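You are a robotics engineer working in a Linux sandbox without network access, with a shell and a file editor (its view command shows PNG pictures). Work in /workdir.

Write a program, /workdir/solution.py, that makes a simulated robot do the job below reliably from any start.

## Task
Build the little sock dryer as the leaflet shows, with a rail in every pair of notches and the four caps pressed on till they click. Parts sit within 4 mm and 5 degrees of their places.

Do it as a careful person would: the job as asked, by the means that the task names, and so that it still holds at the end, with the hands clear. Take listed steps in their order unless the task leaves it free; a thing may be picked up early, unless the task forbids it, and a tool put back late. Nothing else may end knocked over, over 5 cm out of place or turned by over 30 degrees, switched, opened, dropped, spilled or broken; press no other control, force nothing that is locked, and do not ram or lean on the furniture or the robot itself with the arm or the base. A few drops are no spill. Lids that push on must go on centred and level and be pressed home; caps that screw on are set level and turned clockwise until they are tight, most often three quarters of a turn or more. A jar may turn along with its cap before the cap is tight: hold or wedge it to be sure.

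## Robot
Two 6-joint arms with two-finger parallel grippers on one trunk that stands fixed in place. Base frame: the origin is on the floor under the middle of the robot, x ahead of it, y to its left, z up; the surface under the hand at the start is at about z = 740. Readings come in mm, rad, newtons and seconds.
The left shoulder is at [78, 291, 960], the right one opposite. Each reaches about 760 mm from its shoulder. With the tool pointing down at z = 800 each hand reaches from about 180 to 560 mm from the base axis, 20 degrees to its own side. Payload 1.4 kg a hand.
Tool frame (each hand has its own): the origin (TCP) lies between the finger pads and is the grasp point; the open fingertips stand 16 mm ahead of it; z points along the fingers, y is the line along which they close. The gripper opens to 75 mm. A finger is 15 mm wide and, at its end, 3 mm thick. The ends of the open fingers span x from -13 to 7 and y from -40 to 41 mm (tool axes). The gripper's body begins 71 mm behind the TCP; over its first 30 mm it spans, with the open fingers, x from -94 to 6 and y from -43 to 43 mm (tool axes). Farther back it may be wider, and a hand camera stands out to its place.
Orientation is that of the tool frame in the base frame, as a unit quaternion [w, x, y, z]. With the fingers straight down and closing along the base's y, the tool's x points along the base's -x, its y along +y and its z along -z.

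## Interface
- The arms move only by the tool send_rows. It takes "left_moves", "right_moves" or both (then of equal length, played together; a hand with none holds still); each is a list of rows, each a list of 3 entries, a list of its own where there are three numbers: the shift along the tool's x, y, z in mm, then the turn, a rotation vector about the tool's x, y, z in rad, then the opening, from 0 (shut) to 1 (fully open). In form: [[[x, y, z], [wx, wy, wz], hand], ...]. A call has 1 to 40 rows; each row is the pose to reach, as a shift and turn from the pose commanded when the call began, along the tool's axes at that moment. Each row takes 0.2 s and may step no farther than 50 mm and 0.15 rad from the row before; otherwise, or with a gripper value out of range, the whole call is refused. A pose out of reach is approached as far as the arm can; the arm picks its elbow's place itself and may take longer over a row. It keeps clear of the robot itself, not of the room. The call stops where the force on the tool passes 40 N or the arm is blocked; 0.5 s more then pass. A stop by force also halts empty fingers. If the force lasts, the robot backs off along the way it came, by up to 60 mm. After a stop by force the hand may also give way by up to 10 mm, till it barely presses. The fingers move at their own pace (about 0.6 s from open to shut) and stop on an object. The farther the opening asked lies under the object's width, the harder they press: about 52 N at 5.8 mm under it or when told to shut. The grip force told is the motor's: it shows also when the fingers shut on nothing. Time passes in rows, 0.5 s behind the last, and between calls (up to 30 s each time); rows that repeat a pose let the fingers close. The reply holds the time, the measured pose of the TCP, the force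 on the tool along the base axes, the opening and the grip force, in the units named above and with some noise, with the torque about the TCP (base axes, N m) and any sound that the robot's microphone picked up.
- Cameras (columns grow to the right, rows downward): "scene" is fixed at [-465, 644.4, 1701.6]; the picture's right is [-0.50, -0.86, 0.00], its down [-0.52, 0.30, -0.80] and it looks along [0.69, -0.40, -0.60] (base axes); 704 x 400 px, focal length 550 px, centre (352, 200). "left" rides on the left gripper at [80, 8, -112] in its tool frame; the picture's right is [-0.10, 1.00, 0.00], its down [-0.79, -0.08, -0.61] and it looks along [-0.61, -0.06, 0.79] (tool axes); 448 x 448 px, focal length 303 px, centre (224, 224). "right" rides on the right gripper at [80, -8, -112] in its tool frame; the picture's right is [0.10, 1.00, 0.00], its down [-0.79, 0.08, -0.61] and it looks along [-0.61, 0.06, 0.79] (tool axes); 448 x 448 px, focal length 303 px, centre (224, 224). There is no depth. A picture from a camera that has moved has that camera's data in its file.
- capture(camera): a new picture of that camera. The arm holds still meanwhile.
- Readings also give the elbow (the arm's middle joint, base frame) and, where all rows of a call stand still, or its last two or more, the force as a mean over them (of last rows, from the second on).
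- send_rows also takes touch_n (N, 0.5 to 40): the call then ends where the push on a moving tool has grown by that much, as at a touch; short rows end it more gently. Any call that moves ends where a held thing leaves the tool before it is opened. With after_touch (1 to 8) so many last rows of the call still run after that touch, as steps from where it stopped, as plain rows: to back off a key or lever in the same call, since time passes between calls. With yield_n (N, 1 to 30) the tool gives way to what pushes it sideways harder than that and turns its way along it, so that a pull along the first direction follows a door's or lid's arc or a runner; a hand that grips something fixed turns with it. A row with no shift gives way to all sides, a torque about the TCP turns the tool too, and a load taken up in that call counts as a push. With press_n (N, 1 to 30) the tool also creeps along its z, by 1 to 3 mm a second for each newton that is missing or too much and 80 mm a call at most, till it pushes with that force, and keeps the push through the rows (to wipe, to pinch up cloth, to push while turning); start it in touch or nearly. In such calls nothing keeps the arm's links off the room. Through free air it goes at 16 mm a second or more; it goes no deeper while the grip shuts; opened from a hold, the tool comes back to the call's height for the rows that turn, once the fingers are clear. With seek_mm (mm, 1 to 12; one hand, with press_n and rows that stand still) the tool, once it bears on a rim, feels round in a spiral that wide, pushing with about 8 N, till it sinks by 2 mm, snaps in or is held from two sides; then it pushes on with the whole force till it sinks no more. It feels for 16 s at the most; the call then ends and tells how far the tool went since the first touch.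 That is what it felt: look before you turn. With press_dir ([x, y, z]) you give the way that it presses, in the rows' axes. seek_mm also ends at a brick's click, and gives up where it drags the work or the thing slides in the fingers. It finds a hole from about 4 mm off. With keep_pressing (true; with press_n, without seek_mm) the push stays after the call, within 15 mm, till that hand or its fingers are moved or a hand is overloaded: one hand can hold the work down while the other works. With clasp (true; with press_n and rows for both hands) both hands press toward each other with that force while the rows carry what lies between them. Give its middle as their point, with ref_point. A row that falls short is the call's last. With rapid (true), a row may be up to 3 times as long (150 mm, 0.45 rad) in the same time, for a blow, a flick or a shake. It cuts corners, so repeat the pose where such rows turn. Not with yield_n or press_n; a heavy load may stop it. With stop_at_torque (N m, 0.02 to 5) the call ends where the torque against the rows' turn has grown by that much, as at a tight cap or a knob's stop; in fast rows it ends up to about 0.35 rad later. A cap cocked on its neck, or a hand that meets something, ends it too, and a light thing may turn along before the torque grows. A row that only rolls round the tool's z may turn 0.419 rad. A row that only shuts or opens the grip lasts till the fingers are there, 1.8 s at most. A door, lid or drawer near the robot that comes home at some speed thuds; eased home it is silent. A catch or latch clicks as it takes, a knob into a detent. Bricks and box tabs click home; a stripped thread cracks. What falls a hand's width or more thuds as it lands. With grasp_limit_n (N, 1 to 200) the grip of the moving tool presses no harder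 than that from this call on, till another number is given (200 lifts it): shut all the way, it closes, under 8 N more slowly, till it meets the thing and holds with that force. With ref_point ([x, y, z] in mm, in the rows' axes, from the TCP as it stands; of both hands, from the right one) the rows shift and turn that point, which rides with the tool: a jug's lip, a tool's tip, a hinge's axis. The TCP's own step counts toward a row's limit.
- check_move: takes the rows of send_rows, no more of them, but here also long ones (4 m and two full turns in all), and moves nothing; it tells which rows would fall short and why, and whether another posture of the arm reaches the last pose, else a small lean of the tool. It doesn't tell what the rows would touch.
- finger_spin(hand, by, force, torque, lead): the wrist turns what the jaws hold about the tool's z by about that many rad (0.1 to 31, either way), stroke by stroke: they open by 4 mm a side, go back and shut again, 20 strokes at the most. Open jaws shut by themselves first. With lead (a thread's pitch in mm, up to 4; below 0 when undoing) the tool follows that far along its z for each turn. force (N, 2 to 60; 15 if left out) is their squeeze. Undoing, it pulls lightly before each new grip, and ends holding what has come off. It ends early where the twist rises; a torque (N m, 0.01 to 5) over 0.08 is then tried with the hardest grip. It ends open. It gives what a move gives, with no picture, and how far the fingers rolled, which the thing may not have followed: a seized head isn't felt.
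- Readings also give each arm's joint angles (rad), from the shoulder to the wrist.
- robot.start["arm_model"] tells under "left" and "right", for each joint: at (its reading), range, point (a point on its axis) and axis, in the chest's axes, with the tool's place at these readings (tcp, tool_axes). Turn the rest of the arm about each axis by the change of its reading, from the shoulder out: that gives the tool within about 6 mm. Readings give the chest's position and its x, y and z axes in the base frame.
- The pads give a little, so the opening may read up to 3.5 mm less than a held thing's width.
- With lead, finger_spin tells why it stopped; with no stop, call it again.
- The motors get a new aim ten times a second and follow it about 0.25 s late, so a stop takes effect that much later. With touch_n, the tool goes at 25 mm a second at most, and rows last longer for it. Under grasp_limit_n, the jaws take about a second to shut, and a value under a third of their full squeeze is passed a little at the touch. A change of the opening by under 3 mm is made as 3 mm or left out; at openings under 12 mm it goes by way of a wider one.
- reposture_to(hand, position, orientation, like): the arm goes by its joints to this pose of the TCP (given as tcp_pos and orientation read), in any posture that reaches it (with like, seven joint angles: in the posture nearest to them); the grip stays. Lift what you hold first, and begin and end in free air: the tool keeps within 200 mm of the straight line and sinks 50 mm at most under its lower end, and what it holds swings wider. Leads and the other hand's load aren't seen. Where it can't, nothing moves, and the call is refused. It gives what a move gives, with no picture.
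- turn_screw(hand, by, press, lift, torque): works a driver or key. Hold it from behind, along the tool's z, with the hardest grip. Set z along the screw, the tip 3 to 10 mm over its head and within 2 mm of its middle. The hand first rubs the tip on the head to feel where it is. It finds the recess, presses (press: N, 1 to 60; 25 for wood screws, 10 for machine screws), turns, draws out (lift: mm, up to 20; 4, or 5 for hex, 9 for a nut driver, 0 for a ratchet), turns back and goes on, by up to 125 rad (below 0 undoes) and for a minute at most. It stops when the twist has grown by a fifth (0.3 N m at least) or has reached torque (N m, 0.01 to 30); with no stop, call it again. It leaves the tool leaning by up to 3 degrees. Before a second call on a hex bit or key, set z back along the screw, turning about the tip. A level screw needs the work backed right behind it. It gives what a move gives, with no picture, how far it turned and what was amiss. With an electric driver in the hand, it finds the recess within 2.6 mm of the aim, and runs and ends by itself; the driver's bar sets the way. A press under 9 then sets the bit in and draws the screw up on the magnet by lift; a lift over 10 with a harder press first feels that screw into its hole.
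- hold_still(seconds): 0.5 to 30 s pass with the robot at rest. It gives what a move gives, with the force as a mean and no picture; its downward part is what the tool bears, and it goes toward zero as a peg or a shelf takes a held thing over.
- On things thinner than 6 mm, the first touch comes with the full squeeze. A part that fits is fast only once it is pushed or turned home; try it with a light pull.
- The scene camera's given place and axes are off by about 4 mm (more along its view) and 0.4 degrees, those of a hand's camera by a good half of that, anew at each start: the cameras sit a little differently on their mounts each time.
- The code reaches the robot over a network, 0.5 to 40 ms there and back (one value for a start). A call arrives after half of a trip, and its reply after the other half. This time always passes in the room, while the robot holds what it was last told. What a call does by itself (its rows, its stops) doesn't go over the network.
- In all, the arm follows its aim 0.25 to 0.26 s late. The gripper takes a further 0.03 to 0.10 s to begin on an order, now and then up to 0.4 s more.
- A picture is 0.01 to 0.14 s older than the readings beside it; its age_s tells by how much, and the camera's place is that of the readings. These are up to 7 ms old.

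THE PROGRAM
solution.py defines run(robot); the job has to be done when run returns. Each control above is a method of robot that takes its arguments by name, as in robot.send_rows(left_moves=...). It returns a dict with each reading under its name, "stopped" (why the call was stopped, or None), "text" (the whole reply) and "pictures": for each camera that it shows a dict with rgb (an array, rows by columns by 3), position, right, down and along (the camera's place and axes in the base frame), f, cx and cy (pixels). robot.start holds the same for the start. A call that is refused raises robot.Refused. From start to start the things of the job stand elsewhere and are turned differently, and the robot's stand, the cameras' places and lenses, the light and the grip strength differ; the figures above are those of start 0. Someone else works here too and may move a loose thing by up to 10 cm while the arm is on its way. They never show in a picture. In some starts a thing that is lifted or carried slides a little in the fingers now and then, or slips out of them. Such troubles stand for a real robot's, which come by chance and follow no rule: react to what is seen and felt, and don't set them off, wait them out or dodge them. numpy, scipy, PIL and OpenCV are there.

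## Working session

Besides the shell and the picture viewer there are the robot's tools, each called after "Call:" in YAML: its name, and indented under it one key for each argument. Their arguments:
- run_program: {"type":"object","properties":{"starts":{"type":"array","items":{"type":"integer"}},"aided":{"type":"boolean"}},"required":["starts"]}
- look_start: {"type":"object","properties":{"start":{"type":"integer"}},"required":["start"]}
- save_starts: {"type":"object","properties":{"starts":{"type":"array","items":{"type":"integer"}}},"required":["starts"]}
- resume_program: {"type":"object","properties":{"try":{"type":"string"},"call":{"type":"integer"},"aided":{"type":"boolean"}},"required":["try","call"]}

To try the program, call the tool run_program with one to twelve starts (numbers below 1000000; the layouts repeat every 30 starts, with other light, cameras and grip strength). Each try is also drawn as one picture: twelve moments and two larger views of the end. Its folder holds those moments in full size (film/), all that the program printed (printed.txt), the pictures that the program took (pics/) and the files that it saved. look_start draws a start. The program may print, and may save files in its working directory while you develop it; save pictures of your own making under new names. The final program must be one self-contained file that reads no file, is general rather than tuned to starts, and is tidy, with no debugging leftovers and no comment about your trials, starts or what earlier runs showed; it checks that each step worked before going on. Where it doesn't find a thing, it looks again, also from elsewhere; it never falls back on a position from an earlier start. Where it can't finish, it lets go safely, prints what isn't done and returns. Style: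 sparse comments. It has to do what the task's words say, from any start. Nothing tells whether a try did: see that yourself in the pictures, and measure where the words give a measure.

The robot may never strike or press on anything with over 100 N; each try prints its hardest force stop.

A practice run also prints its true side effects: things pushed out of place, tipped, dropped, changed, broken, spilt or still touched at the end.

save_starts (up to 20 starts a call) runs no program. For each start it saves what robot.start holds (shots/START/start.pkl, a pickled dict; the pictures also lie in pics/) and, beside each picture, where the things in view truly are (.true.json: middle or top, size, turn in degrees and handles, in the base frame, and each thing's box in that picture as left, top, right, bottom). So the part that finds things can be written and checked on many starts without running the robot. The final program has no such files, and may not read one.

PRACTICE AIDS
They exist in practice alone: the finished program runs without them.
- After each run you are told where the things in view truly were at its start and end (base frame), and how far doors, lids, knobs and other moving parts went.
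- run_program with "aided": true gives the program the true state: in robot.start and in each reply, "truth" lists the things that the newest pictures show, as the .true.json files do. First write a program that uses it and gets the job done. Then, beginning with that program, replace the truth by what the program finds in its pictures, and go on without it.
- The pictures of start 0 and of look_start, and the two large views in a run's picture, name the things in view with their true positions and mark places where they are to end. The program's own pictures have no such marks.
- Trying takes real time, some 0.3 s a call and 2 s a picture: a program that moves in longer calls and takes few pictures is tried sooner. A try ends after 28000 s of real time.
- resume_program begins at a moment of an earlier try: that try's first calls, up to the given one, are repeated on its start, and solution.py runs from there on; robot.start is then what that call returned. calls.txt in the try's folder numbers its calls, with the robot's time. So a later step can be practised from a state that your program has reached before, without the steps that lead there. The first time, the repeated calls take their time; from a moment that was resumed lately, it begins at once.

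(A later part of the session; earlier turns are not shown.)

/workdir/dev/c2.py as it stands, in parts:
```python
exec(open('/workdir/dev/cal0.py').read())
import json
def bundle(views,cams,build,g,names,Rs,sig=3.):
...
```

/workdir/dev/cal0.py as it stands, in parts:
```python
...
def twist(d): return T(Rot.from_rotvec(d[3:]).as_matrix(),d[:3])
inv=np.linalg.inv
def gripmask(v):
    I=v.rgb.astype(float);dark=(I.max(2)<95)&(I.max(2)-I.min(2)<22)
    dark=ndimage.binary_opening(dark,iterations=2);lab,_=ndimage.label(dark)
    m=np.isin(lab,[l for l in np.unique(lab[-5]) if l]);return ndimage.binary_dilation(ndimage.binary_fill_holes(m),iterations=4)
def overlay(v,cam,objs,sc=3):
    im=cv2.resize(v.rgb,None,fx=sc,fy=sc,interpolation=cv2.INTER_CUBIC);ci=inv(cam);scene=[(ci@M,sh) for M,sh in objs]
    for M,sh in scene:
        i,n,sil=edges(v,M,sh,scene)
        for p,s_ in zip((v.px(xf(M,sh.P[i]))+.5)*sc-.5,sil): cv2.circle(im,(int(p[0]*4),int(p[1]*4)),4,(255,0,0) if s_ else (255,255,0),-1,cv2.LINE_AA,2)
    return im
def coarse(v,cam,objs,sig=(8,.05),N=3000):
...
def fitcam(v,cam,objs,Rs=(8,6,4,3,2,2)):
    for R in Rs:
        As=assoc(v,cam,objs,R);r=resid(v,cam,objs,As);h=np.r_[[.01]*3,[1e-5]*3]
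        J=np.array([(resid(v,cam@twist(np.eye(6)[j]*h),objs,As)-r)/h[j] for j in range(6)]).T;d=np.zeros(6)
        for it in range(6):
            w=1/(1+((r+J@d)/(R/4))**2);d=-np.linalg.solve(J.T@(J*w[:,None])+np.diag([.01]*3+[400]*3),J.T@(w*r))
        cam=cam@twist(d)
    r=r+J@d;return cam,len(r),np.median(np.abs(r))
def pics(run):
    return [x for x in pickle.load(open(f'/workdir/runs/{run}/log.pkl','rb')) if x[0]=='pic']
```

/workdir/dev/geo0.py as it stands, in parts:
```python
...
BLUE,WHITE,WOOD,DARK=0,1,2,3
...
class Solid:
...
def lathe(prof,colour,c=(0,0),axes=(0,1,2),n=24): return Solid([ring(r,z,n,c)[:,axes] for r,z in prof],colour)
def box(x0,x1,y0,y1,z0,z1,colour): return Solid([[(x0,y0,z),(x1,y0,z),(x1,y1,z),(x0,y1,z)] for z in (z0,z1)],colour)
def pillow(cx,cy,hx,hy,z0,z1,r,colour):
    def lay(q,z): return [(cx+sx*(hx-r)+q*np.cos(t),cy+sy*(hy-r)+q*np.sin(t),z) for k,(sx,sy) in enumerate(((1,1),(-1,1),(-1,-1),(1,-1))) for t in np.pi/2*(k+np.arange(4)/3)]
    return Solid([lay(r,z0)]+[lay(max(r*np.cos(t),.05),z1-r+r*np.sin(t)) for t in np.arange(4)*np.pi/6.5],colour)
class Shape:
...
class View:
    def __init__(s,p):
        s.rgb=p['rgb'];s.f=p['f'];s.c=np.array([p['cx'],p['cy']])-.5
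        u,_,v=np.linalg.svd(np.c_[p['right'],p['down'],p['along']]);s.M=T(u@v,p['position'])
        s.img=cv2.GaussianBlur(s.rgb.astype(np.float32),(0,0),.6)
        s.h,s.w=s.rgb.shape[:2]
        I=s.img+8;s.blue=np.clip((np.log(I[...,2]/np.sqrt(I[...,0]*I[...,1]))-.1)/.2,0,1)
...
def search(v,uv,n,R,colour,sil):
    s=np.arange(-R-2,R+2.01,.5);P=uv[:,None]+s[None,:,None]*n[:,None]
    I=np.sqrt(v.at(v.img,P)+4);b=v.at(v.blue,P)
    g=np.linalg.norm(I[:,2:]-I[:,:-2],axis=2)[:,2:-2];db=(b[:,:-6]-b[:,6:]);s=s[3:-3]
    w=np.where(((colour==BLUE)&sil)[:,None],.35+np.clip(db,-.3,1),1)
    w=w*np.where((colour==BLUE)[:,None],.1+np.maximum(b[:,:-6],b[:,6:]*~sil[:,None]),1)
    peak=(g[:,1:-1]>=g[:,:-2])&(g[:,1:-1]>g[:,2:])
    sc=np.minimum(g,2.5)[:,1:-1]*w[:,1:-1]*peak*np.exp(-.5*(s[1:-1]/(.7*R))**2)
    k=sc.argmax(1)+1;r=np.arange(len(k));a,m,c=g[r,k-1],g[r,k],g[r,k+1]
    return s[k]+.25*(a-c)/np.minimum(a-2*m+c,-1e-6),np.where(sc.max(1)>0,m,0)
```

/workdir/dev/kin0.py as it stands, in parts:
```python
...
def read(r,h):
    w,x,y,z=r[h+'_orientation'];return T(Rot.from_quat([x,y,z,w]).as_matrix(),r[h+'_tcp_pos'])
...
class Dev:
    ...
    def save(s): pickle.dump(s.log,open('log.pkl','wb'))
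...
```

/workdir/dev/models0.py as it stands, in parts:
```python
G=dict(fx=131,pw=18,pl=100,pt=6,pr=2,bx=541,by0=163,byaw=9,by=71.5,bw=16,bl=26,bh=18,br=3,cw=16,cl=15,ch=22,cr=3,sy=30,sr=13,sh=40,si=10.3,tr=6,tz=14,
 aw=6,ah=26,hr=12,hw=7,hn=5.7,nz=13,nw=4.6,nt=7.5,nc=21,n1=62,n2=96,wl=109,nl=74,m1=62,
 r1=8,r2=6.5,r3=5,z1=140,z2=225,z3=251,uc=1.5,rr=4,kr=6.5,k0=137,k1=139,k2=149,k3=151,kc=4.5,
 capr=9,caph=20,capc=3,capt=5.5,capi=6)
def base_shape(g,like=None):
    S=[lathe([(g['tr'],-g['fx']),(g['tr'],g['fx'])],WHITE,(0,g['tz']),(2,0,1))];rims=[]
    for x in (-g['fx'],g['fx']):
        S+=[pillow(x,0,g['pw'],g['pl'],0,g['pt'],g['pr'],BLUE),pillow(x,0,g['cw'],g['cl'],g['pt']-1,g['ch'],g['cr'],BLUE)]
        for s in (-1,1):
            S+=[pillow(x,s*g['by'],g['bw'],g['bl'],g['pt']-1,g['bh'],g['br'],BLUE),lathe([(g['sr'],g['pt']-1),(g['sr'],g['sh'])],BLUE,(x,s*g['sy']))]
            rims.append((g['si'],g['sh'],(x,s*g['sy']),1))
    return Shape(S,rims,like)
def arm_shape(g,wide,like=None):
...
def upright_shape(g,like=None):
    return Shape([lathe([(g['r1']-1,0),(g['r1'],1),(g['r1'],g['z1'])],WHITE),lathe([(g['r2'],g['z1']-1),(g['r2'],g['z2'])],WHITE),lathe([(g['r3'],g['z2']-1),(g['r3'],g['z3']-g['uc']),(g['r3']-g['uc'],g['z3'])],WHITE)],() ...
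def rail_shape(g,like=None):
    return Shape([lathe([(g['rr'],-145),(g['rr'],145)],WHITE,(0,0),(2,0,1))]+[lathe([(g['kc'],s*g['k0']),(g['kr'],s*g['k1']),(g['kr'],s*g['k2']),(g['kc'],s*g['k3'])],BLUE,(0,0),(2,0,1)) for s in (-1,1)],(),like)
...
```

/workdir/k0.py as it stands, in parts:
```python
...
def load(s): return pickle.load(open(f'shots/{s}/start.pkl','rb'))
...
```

View /workdir/v/m.png

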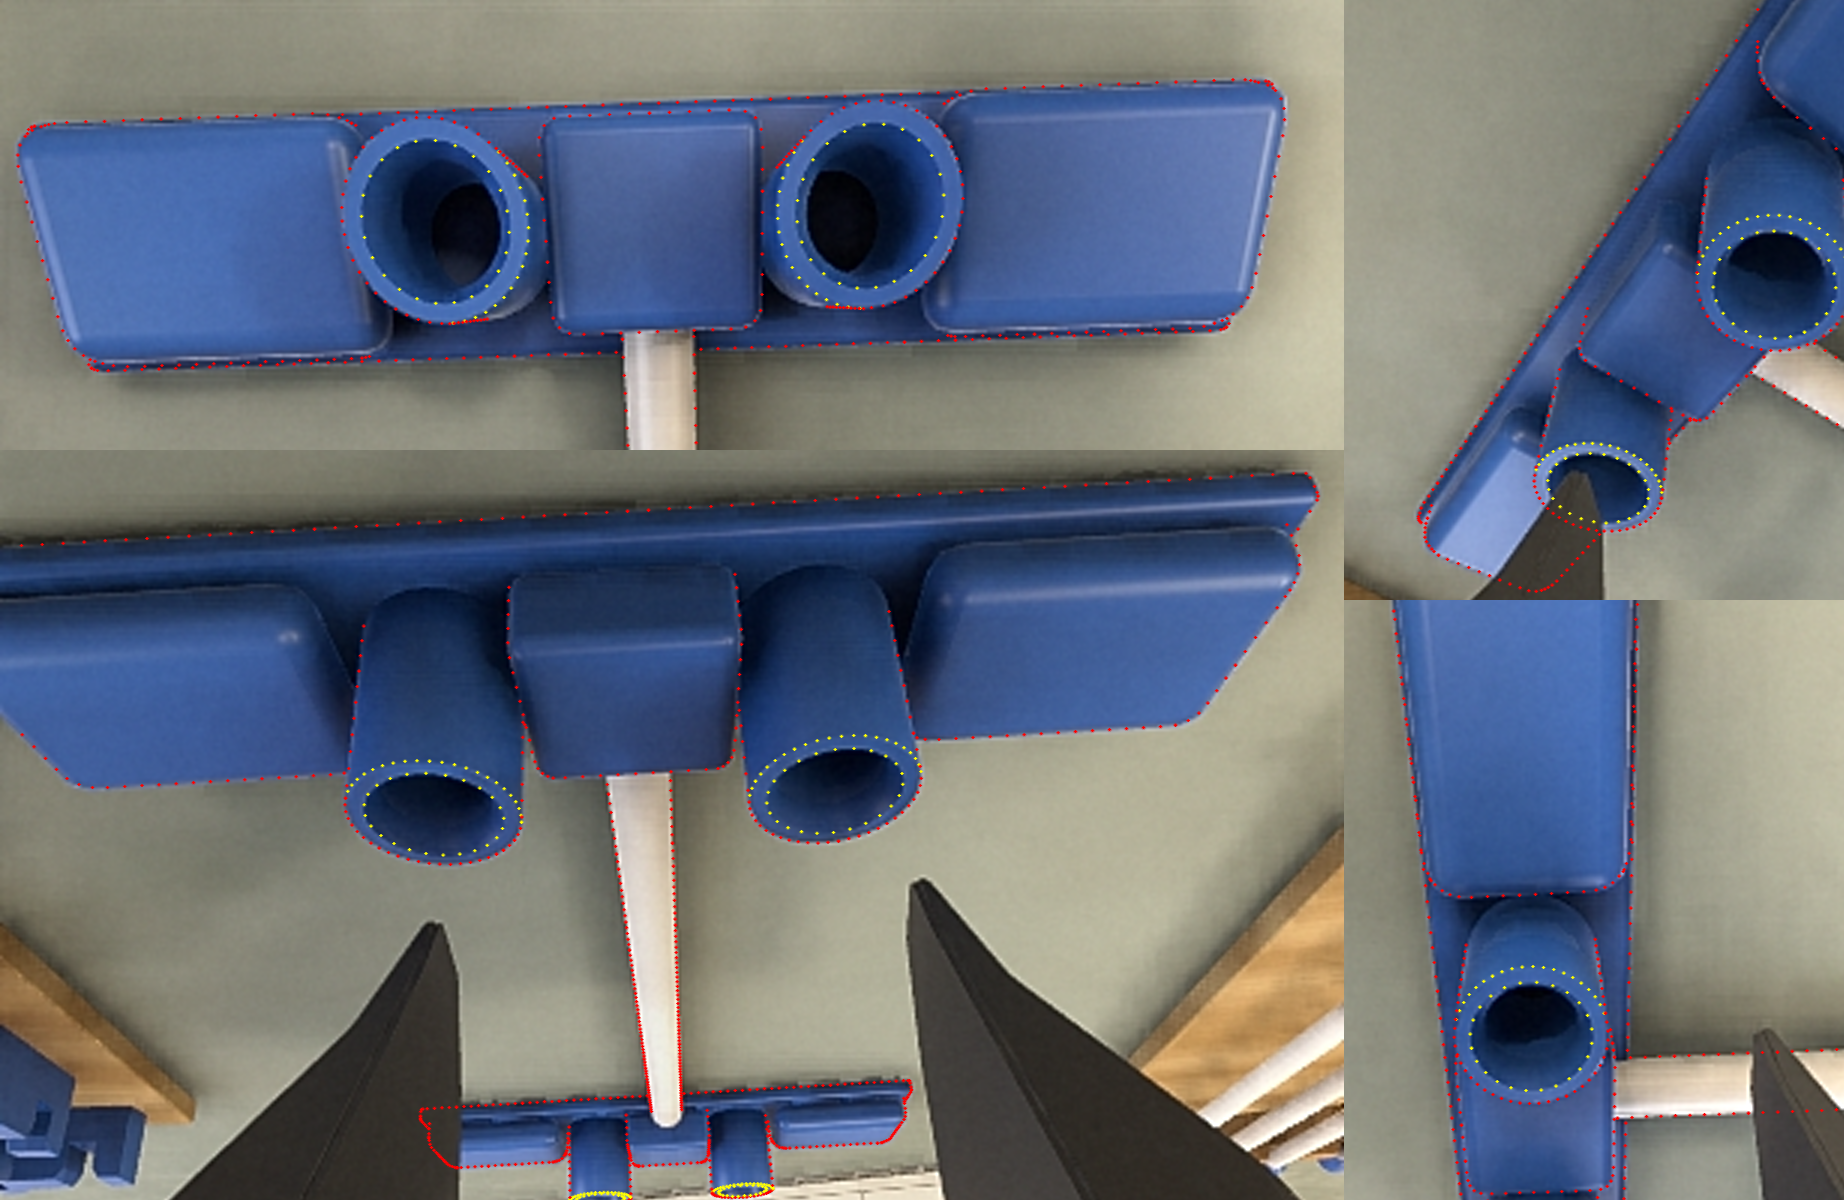

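```bash
cd /workdir; python3 - <<'E'
s=open('dev/geo0.py').read()
s=s.replace("return Solid([lay(r,z0)]+[lay(max(r*np.cos(t),.05),z1-r+r*np.sin(t)) for t in np.arange(4)*np.pi/6.5],colour)","ts=np.arange(4)*np.pi/6.5\n    return Solid([lay(r*np.cos(t),z0+r-r*np.sin(t)) for t in ts[::-1]]+[lay(r*np.cos(t),z1-r+r*np.sin(t)) for t in ts],colour)")
open('dev/geo0.py','w').write(s)
s=open('dev/models0.py').read()
s=s.replace("g['pl'],0,g['pt'],g['pr']","g['pl'],g['pz'],g['pt'],g['pr']").replace("g['bl'],g['pt']-1,","g['bl'],g['bz'],").replace("g['cl'],g['pt']-1,","g['cl'],g['bz'],")
s+='''
G.update(fx=130,pw=19,pz=1,pt=8,pr=2.5,bz=4,by=71,bw=17.5,bl=27,bh=20,br=5,cw=15,cl=16.7,ch=24,cr=3.5,sy=29,sr=12.5,sh=40,si=9.9,tr=6,tz=9,n1=60,m1=60,n2=95,
 wx0=-165,wx1=135,wy0=-25,wy1=220,wt=11,wr=12,wh=40,px=-135,py=95,pd=34,pgr=4,pgh=22,tx=160,ty=125,tt=10,kx=130,kw=4,kh=32,ky=122,tyaw=16,trx=522,try_=464,rz=770.5)
def board_shape(g,like=None):
    S=[box(g['wx0'],g['wx1'],g['wy0'],g['wy1'],0,g['wt'],WOOD)]
    S+=[lathe([(g['wr'],g['wt']-1),(g['wr'],g['wh'])],WOOD,(x,0)) for x in (-105,-35,35,105)]
    S+=[lathe([(g['pgr'],g['wt']-1),(g['pgr'],g['pgh'])],WOOD,(g['px'],g['py']+k*g['pd'])) for k in range(4)]
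    return Shape(S,(),like)
def tray_shape(g,like=None):
    return Shape([box(-g['tx'],g['tx'],-g['ty'],g['ty'],0,g['tt'],WOOD)]+[box(s*g['kx']-g['kw'],s*g['kx']+g['kw'],-g['ky'],g['ky'],g['tt']-1,26.5,WOOD) for s in (-1,1)],(),like)
'''
open('dev/models0.py','w').write(s)
E
cat > dev/c3.py <<'E'
exec(open('/workdir/dev/c2.py').read().split("if __name__")[0])
def build(g,like):
    L=lambda k:like and like[k][1]
    o=[(T(Rz(np.radians(g['byaw'])),[g['bx'],g['by0'],740]),base_shape(g,L(0))),(T(np.eye(3),[495,-220,740]),board_shape(g,L(1)))]
    w=arm_shape(g,1,L(2));o+=[(T(np.eye(3),[495,y,751]),w) for y in (-25,-68)]+[(T(np.eye(3),[495,-111,751]),arm_shape(g,0,L(4)))]
    u=upright_shape(g,L(5));o+=[(T(np.eye(3),[x,-220,751]),u) for x in (390,460,530,600)]
    Tr=T(Rz(np.radians(g['tyaw'])),[g['trx'],g['try_'],740]);o.append((Tr,tray_shape(g,L(9))));r=rail_shape(g,L(10))
    return o+[(Tr@T(np.eye(3),[0,30*k-105,g['rz']-740]),r) for k in range(8)]
if __name__=='__main__':
    P=pics('007_start0');views=[];cams=[];objs=build(G,None);print([len(o[1].P) for o in objs])
    for i,x in enumerate(P):
        if x[2] in('hand','',): continue
        v=View(x[5]['pictures'][x[1]]);v.mask=gripmask(v);v.x=x;views.append(v)
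        c=v.M@twist(np.r_[-5,-1,2,np.radians([.8,2.5,-1.3])]) if x[1]=='left' else v.M
        c=coarse(v,c,objs,(5,.02) if x[1]=='left' else (8,.04));c,n,e=fitcam(v,c,objs);cams.append(c)
        print(i,x[1],x[2],n,round(e,2),(inv(v.M)@c)[:3,3],np.degrees(rv((inv(v.M)@c)[:3,:3])))
    pickle.dump((views,cams),open('/workdir/dev/c3.pkl','wb'))
    ims=[overlay(v,c,objs,2)[:700] for v,c in zip(views,cams)]
    Image.fromarray(np.vstack([np.hstack([ims[8],ims[11]]),np.hstack([ims[16],ims[17]])])).save('/workdir/v/m.png')
E
python3 dev/c3.py
```

```text
[7980, 2376, 884, 884, 728, 2232, 2232, 2232, 2232, 1168, 2664, 2664, 2664, 2664, 2664, 2664, 2664, 2664]
0 left base 626 0.3 [-6.431  1.943  1.383] [ 1.055  2.365 -1.37 ]
1 left base 563 0.28 [-3.89  3.33  2.08] [ 0.156  2.503 -1.842]
2 left base 1199 0.41 [-3.496 -0.873  3.244] [ 0.782  2.699 -0.975]
3 left base 1572 0.4 [-3.354 -1.599  3.431] [ 0.72   2.576 -0.73 ]
4 left base 630 0.37 [-4.251  1.712 -0.483] [ 1.319  1.533 -2.184]
5 left base 1786 0.43 [-6.048  0.595 -0.294] [ 1.341  1.158 -2.717]
6 left base 1015 0.43 [-4.252  1.997 -1.132] [ 1.686  2.133 -1.61 ]
7 left base 1381 0.4 [-5.896  1.276  5.189] [-0.345  2.588 -1.045]
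8 left rail 989 0.3 [-9.983  1.856  0.747] [ 1.152  2.028 -1.634]
9 left rail 1869 0.37 [-8.954 -0.531  1.376] [ 1.364  2.479 -1.736]
10 left rail 1108 0.46 [-11.236  -1.207   0.138] [-0.152  3.083 -1.173]
11 right arm 1179 0.52 [ 9.925 -0.054 -2.08 ] [ 1.703 -3.265  3.809]
12 right arm 811 0.59 [ 6.378  0.432 -2.22 ] [ 2.384 -2.287  4.183]
13 right cap 408 0.58 [13.276 -1.222 -4.836] [ 0.587 -5.786  3.147]
14 right cap 1440 0.45 [ 7.01  -0.376 -5.154] [ 0.998 -3.911  2.704]
15 right up 2169 0.38 [8.956 2.515 0.633] [ 0.898 -3.366  3.099]
16 right up 3966 0.41 [ 9.126  1.085 -0.813] [ 1.342 -3.352  3.675]
17 left armside 1244 0.49 [-5.329 -0.815 -5.101] [ 2.239  1.907 -2.801]
18 left armside 1352 0.44 [-6.58  -1.004 -3.168] [ 2.089  1.618 -2.841]
19 left armside 1508 0.5 [-6.56  -0.417 -2.401] [ 1.851  1.637 -2.797]
26 left shut 3601 0.32 [-7.247 -0.123  2.317] [ 0.504  2.788 -1.352]
```

View /workdir/v/m.png

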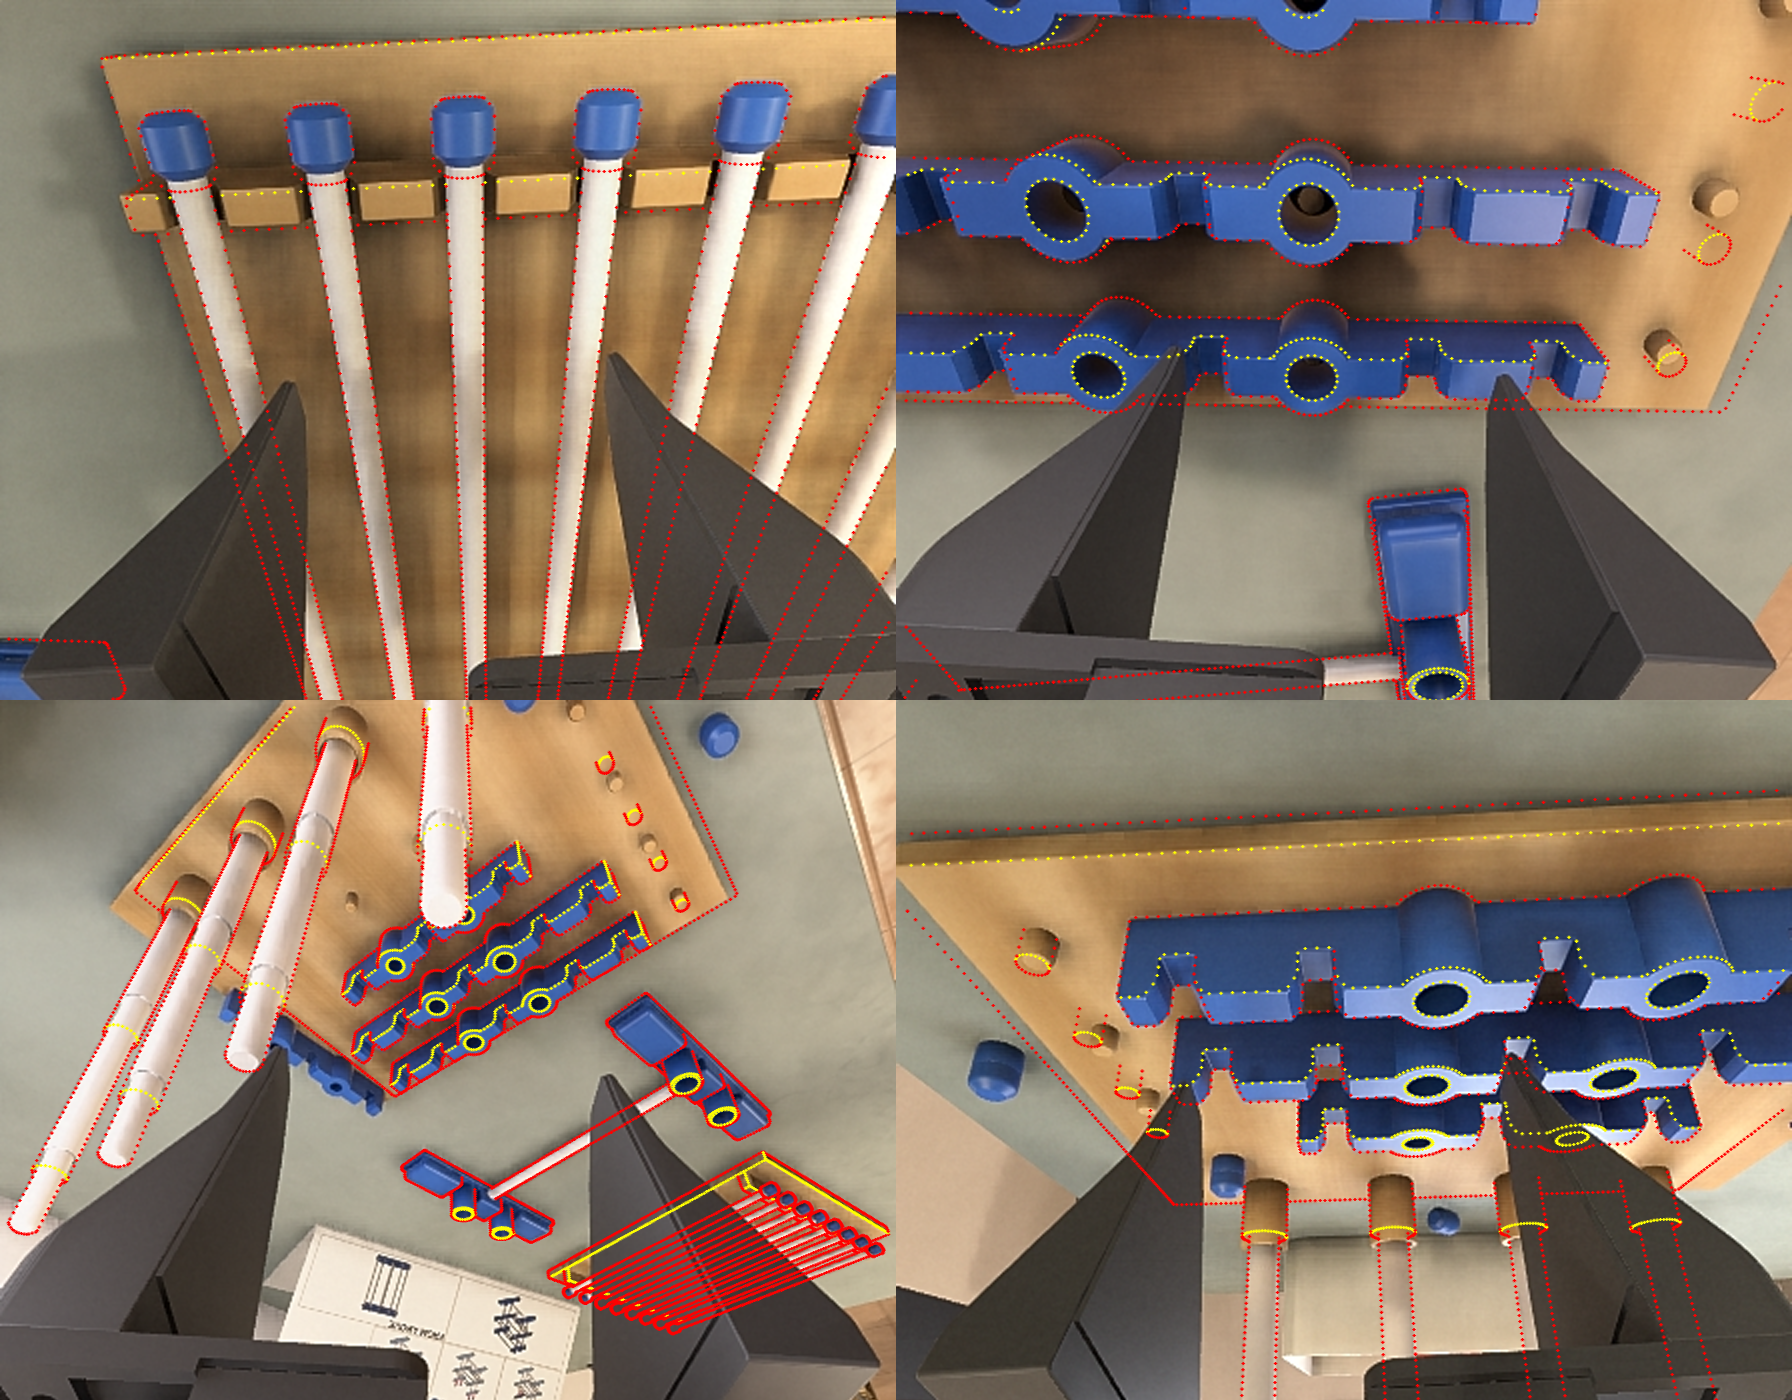

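```bash
cd /workdir; cat >> dev/models0.py <<'E'
G.update(py=66,pd=43,px=-135,wy0=-40,wy1=215,wx0=-160,z1=122,z2=219,wh=41,r1=7.8,r2=6.2,r3=4.8,k0=138,k1=140,kh=32)
E
cat > dev/c4.py <<'E'
exec(open('/workdir/dev/c3.py').read().split("if __name__")[0])
views,cams=pickle.load(open('/workdir/dev/c3.pkl','rb'))
names='fx pw pl pz pt by bw bl bh br cw cl ch sy sr sh si tr tz bx by0 byaw aw ah hr hw hn nz nw nt nc n1 n2 wl nl m1 r1 r2 r3 z1 z2 z3 uc rr kr k0 k1 k2 k3 kc wx0 wx1 wy0 wy1 wt wr wh px py pd pgr pgh tx ty tt kx tyaw trx try_ rz'.split()
g=bundle(views,cams,build,G,names,(7,6,5,4,3,3,2,2))
pickle.dump((views,cams,g),open('/workdir/dev/c4.pkl','wb'))
for v,c in zip(views,cams):
    h=v.x[1];a=v.x[3][h];Mt=c@inv(v.M)@fk(h,a);print(h,a,(ik(h,Mt)-a)*1000,(v.x[4][h]-a)*1000)
E
time python3 dev/c4.py
```

```text
Traceback (most recent call last):
  File "/workdir/dev/c4.py", line 1, in <module>
    exec(open('/workdir/dev/c3.py').read().split("if __name__")[0])
    ~~~~^^^^^^^^^^^^^^^^^^^^^^^^^^^^^^^^^^^^^^^^^^^^^^^^^^^^^^^^^^^
  File "<string>", line 1
    exec(open('/workdir/dev/c2.py').read().split("
                                                 ^
SyntaxError: unterminated string literal (detected at line 1)

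real	0m0.116s
user	0m0.055s
sys	0m0.059s
```

```bash
cd /workdir; sed -i '1s/.*/exec("__name__=0\\n"+open("\/workdir\/dev\/c3.py").read().split("\\nif __name__")[0]);__name__="__main__"/' dev/c4.py; time python3 dev/c4.py
```

```text
med 0.28471523901745055 32539
fx=130.14(0.04), pw=18.76(0.01), pl=99.98(0.04), pz=-0.05(0.04), pt=6.81(0.08), by=70.43(0.02), bw=17.83(0.02), bl=27.04(0.04), bh=18.58(0.05), br=7.03(0.07), cw=14.93(0.02), cl=16.66(0.02), ch=22.47(0.05), sy=29.02(0.01), sr=12.38(0.01), sh=38.26(0.03), si=9.81(0.01), tr=6.08(0.01), tz=7.53(0.04), bx=540.57(0.04), by0=163.55(0.04), byaw=8.67(0.01), aw=6.04(0.01), ah=24.77(0.02), hr=11.50(0.01), hw=6.40(0.02), hn=4.63(0.04), nz=12.10(0.03), nw=4.47(0.01), nt=7.13(0.04), nc=21.04(0.06), n1=60.22(0.02), n2=95.12(0.03), wl=108.76(0.03), nl=73.65(0.04), m1=60.07(0.04), r1=8.07(0.02), r2=6.60(0.01), r3=5.11(0.02), z1=113.71(0.08), z2=214.73(0.11), z3=250.32(0.21), uc=1.33(0.24), rr=4.13(0.01), kr=6.46(0.02), k0=138.24(0.14), k1=140.48(0.08), k2=148.44(0.07), k3=150.07(0.06), kc=3.86(0.11), wx0=-159.91(0.04), wx1=139.28(0.11), wy0=-30.09(0.04), wy1=219.55(0.02), wt=8.86(0.03), wr=12.29(0.02), wh=45.87(0.05), px=-135.04(0.03), py=65.81(0.07), pd=43.05(0.03), pgr=3.47(0.02), pgh=17.59(0.03), tx=159.15(0.06), ty=124.87(0.03), tt=7.95(0.03), kx=130.48(0.06), tyaw=15.69(0.01), trx=520.96(0.08), try_=465.34(0.08), rz=769.09(0.03)Traceback (most recent call last):
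  File "/workdir/dev/c4.py", line 5, in <module>
    pickle.dump((views,cams,g),open('/workdir/dev/c4.pkl','wb'))
    ~~~~~~~~~~~^^^^^^^^^^^^^^^^^^^^^^^^^^^^^^^^^^^^^^^^^^^^^^^^^
_pickle.PicklingError: Can't pickle <class 'View'>: import of module 0 failed

real	1m33.253s
user	1m11.560s
sys	0m30.334s
```

```bash
cd /workdir; cat >> dev/models0.py <<'E'
G.update(fx=130.14,pw=18.76,pl=99.98,pz=0,pt=6.8,by=70.43,bw=17.83,bl=27.04,bh=18.58,br=6,cw=14.93,cl=16.66,ch=22.47,sy=29.02,sr=12.38,sh=38.26,si=9.81,tr=6.08,tz=7.53,bx=540.57,by0=163.55,byaw=8.67,aw=6.04,ah=24.77,hr=11.5,hw=6.4,hn=4.63,nz=12.1,nw=4.47,nt=7.13,nc=21.04,n1=60.22,n2=95.12,wl=108.76,nl=73.65,m1=60.07,r1=8.07,r2=6.6,r3=5.11,z1=113.71,z2=214.73,z3=250.32,uc=1.33,rr=4.13,kr=6.46,k0=138.24,k1=140.48,k2=148.44,k3=150.07,kc=3.86,wx0=-159.91,wx1=139.28,wy0=-30.09,wy1=219.55,wt=8.86,wr=12.29,wh=45.87,px=-135.04,py=65.81,pd=43.05,pgr=3.47,pgh=17.59,tx=159.15,ty=124.87,tt=7.95,kx=130.48,tyaw=15.69,trx=520.96,try_=465.34,rz=769.09,az=751,uz=751,bz=3,GAM=.5)
E
sed -i 's/I=np.sqrt(v.at(v.img,P)+4);b=v.at(v.blue,P)/I0=v.at(v.lin,P);I=np.sqrt(v.at(v.img,P)+4);b=v.at(v.blue,P)/; s/    k=sc.argmax(1)+1;r=np.arange(len(k));a,m,c=g\[r,k-1\],g\[r,k\],g\[r,k+1\]/    k=sc.argmax(1)+1;r=np.arange(len(k));m=g[r,k];c=k+3;L=I0[r[:,None],np.clip(c[:,None]+np.arange(-4,5),0,I0.shape[1]-1)];dl=np.diff(L,axis=1);u=dl[:,3]+dl[:,4];q=np.maximum((dl*u[:,None]).sum(2),0)**2;off=(q*(np.arange(8)-3.5)).sum(1)\/(q.sum(1)+1e-12)*.5/; s/return s\[k\]+.25\*(a-c)\/np.minimum(a-2\*m+c,-1e-6),/return s[k]+off,/; s/        s.h,s.w=s.rgb.shape\[:2\]/        s.h,s.w=s.rgb.shape[:2];s.lin=cv2.GaussianBlur((s.rgb.astype(np.float32)\/255)**float(os.environ.get("GAM",2.2)),(0,0),.6)/' dev/geo0.py
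sed -i "s/\[495,y,751\]/[495,y,g['az']]/; s/\[495,-111,751\]/[495,-111,g['az']]/" dev/c3.py
python3 - <<'E'
s=open('/workdir/dev/c4.py').read()
s=s.replace("names='fx","""vs=[]
for v in views:
    w=View(v.x[5]['pictures'][v.x[1]]);w.mask=v.mask;w.x=v.x;vs.append(w)
views=vs
names='az fx""").replace("(7,6,5,4,3,3,2,2)","(6,4,3,2,2)").replace("pickle.dump((views,cams,g)","pickle.dump((cams,g)").replace("c4.pkl'","c4_%s.pkl'%os.environ['GAM']")
open('/workdir/dev/c4.py','w').write(s)
E
export OMP_NUM_THREADS=1 OPENBLAS_NUM_THREADS=1; (GAM=1 python3 dev/c4.py > v/g1.txt &  GAM=2.2 python3 dev/c4.py > v/g2.txt; wait); head -2 v/g1.txt | sed 's/([0-9.]*)//g'; cat v/g2.txt | sed 's/([0-9.]*)//g'
```

```text
med 0.19784454599466492 31591
az=748.36, fx=129.92, pw=18.81, pl=99.94, pz=-1.35, pt=5.69, by=70.42, bw=17.58, bl=26.79, bh=17.39, br=6.57, cw=14.95, cl=16.58, ch=21.27, sy=29.01, sr=12.37, sh=37.08, si=9.83, tr=6.02, tz=6.30, bx=540.48, by0=163.28, byaw=8.66, aw=5.89, ah=25.70, hr=11.41, hw=6.54, hn=4.84, nz=13.12, nw=4.43, nt=6.98, nc=21.80, n1=60.13, n2=95.05, wl=108.78, nl=73.72, m1=60.05, r1=8.04, r2=6.59, r3=5.10, z1=112.02, z2=212.88, z3=248.67, uc=1.59, rr=4.04, kr=6.38, k0=138.25, k1=140.55, k2=148.59, k3=150.28, kc=3.94, wx0=-159.80, wx1=138.05, wy0=-30.01, wy1=219.95, wt=7.52, wr=12.33, wh=44.16, px=-134.99, py=66.02, pd=43.00, pgr=3.43, pgh=16.04, tx=159.34, ty=124.86, tt=7.63, kx=130.78, tyaw=15.71, trx=521.04, try_=464.48, rz=768.53
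med 0.19438637972370312 31650
az=748.25, fx=129.93, pw=18.84, pl=100.02, pz=-1.41, pt=5.75, by=70.51, bw=17.71, bl=26.84, bh=17.36, br=6.63, cw=14.96, cl=16.55, ch=21.27, sy=29.02, sr=12.36, sh=37.08, si=9.87, tr=5.99, tz=6.32, bx=540.54, by0=163.27, byaw=8.65, aw=5.84, ah=25.81, hr=11.32, hw=6.64, hn=5.03, nz=13.27, nw=4.41, nt=6.94, nc=21.84, n1=60.12, n2=95.06, wl=108.86, nl=73.81, m1=60.05, r1=8.02, r2=6.58, r3=5.09, z1=112.07, z2=212.97, z3=248.73, uc=1.56, rr=4.00, kr=6.34, k0=138.42, k1=140.75, k2=148.73, k3=150.43, kc=4.08, wx0=-159.76, wx1=137.69, wy0=-29.96, wy1=219.92, wt=7.54, wr=12.34, wh=44.18, px=-135.01, py=66.01, pd=43.01, pgr=3.42, pgh=16.07, tx=159.43, ty=124.81, tt=7.69, kx=130.87, tyaw=15.70, trx=521.14, try_=464.50, rz=768.59
left [-0.236  0.855 -0.239 -0.615  0.006  0.404] [ -4.099  24.725 -27.295  24.02   18.5    42.517] [  1.475  19.778  -9.909 -22.69   12.252  13.141]Traceback (most recent call last):
  File "/workdir/dev/c4.py", line 11, in <module>
    h=v.x[1];a=v.x[3][h];Mt=c@inv(v.M)@fk(h,a);print(h,a,(ik(h,Mt)-a)*1000,(v.x[4][h]-a)*1000)
                                                          ~~~~~~~~^~
TypeError: unsupported operand type(s) for -: 'NoneType' and 'float'
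```

```bash
cd /workdir
cat > dev/top.py <<'E'
exec(open('/workdir/dev/cal0.py').read())
ss=[0,2,3,5,7,10,12,14,15,17,20,21,24,25,28]
ims=[]
for s in ss:
    d=pickle.load(open(f'/workdir/shots/{s}/start.pkl','rb'));v=View(d['pictures']['scene'])
    k=3.2;X,Y=np.meshgrid(np.arange(1100,50,-k),np.arange(900,-900,-k),indexing='ij')
    C=xf(inv(v.M),np.stack([X,Y,X*0+742],-1));im=cv2.remap(v.rgb,v.px(C).astype(np.float32),None,cv2.INTER_CUBIC)
    for x in range(200,1100,200): im[int((1100-x)/k),::4]=(255,0,0)
    for y in range(-800,900,200): im[::4,int((900-y)/k)]=(255,0,0)
    cv2.putText(im,str(s),(3,20),0,.7,(255,255,0),2);ims.append(im)
Image.fromarray(np.vstack([np.hstack(ims[i:i+3]) for i in range(0,15,3)])).save('/workdir/v/m.png')
E
python3 dev/top.py
```

```text
(no output)
```

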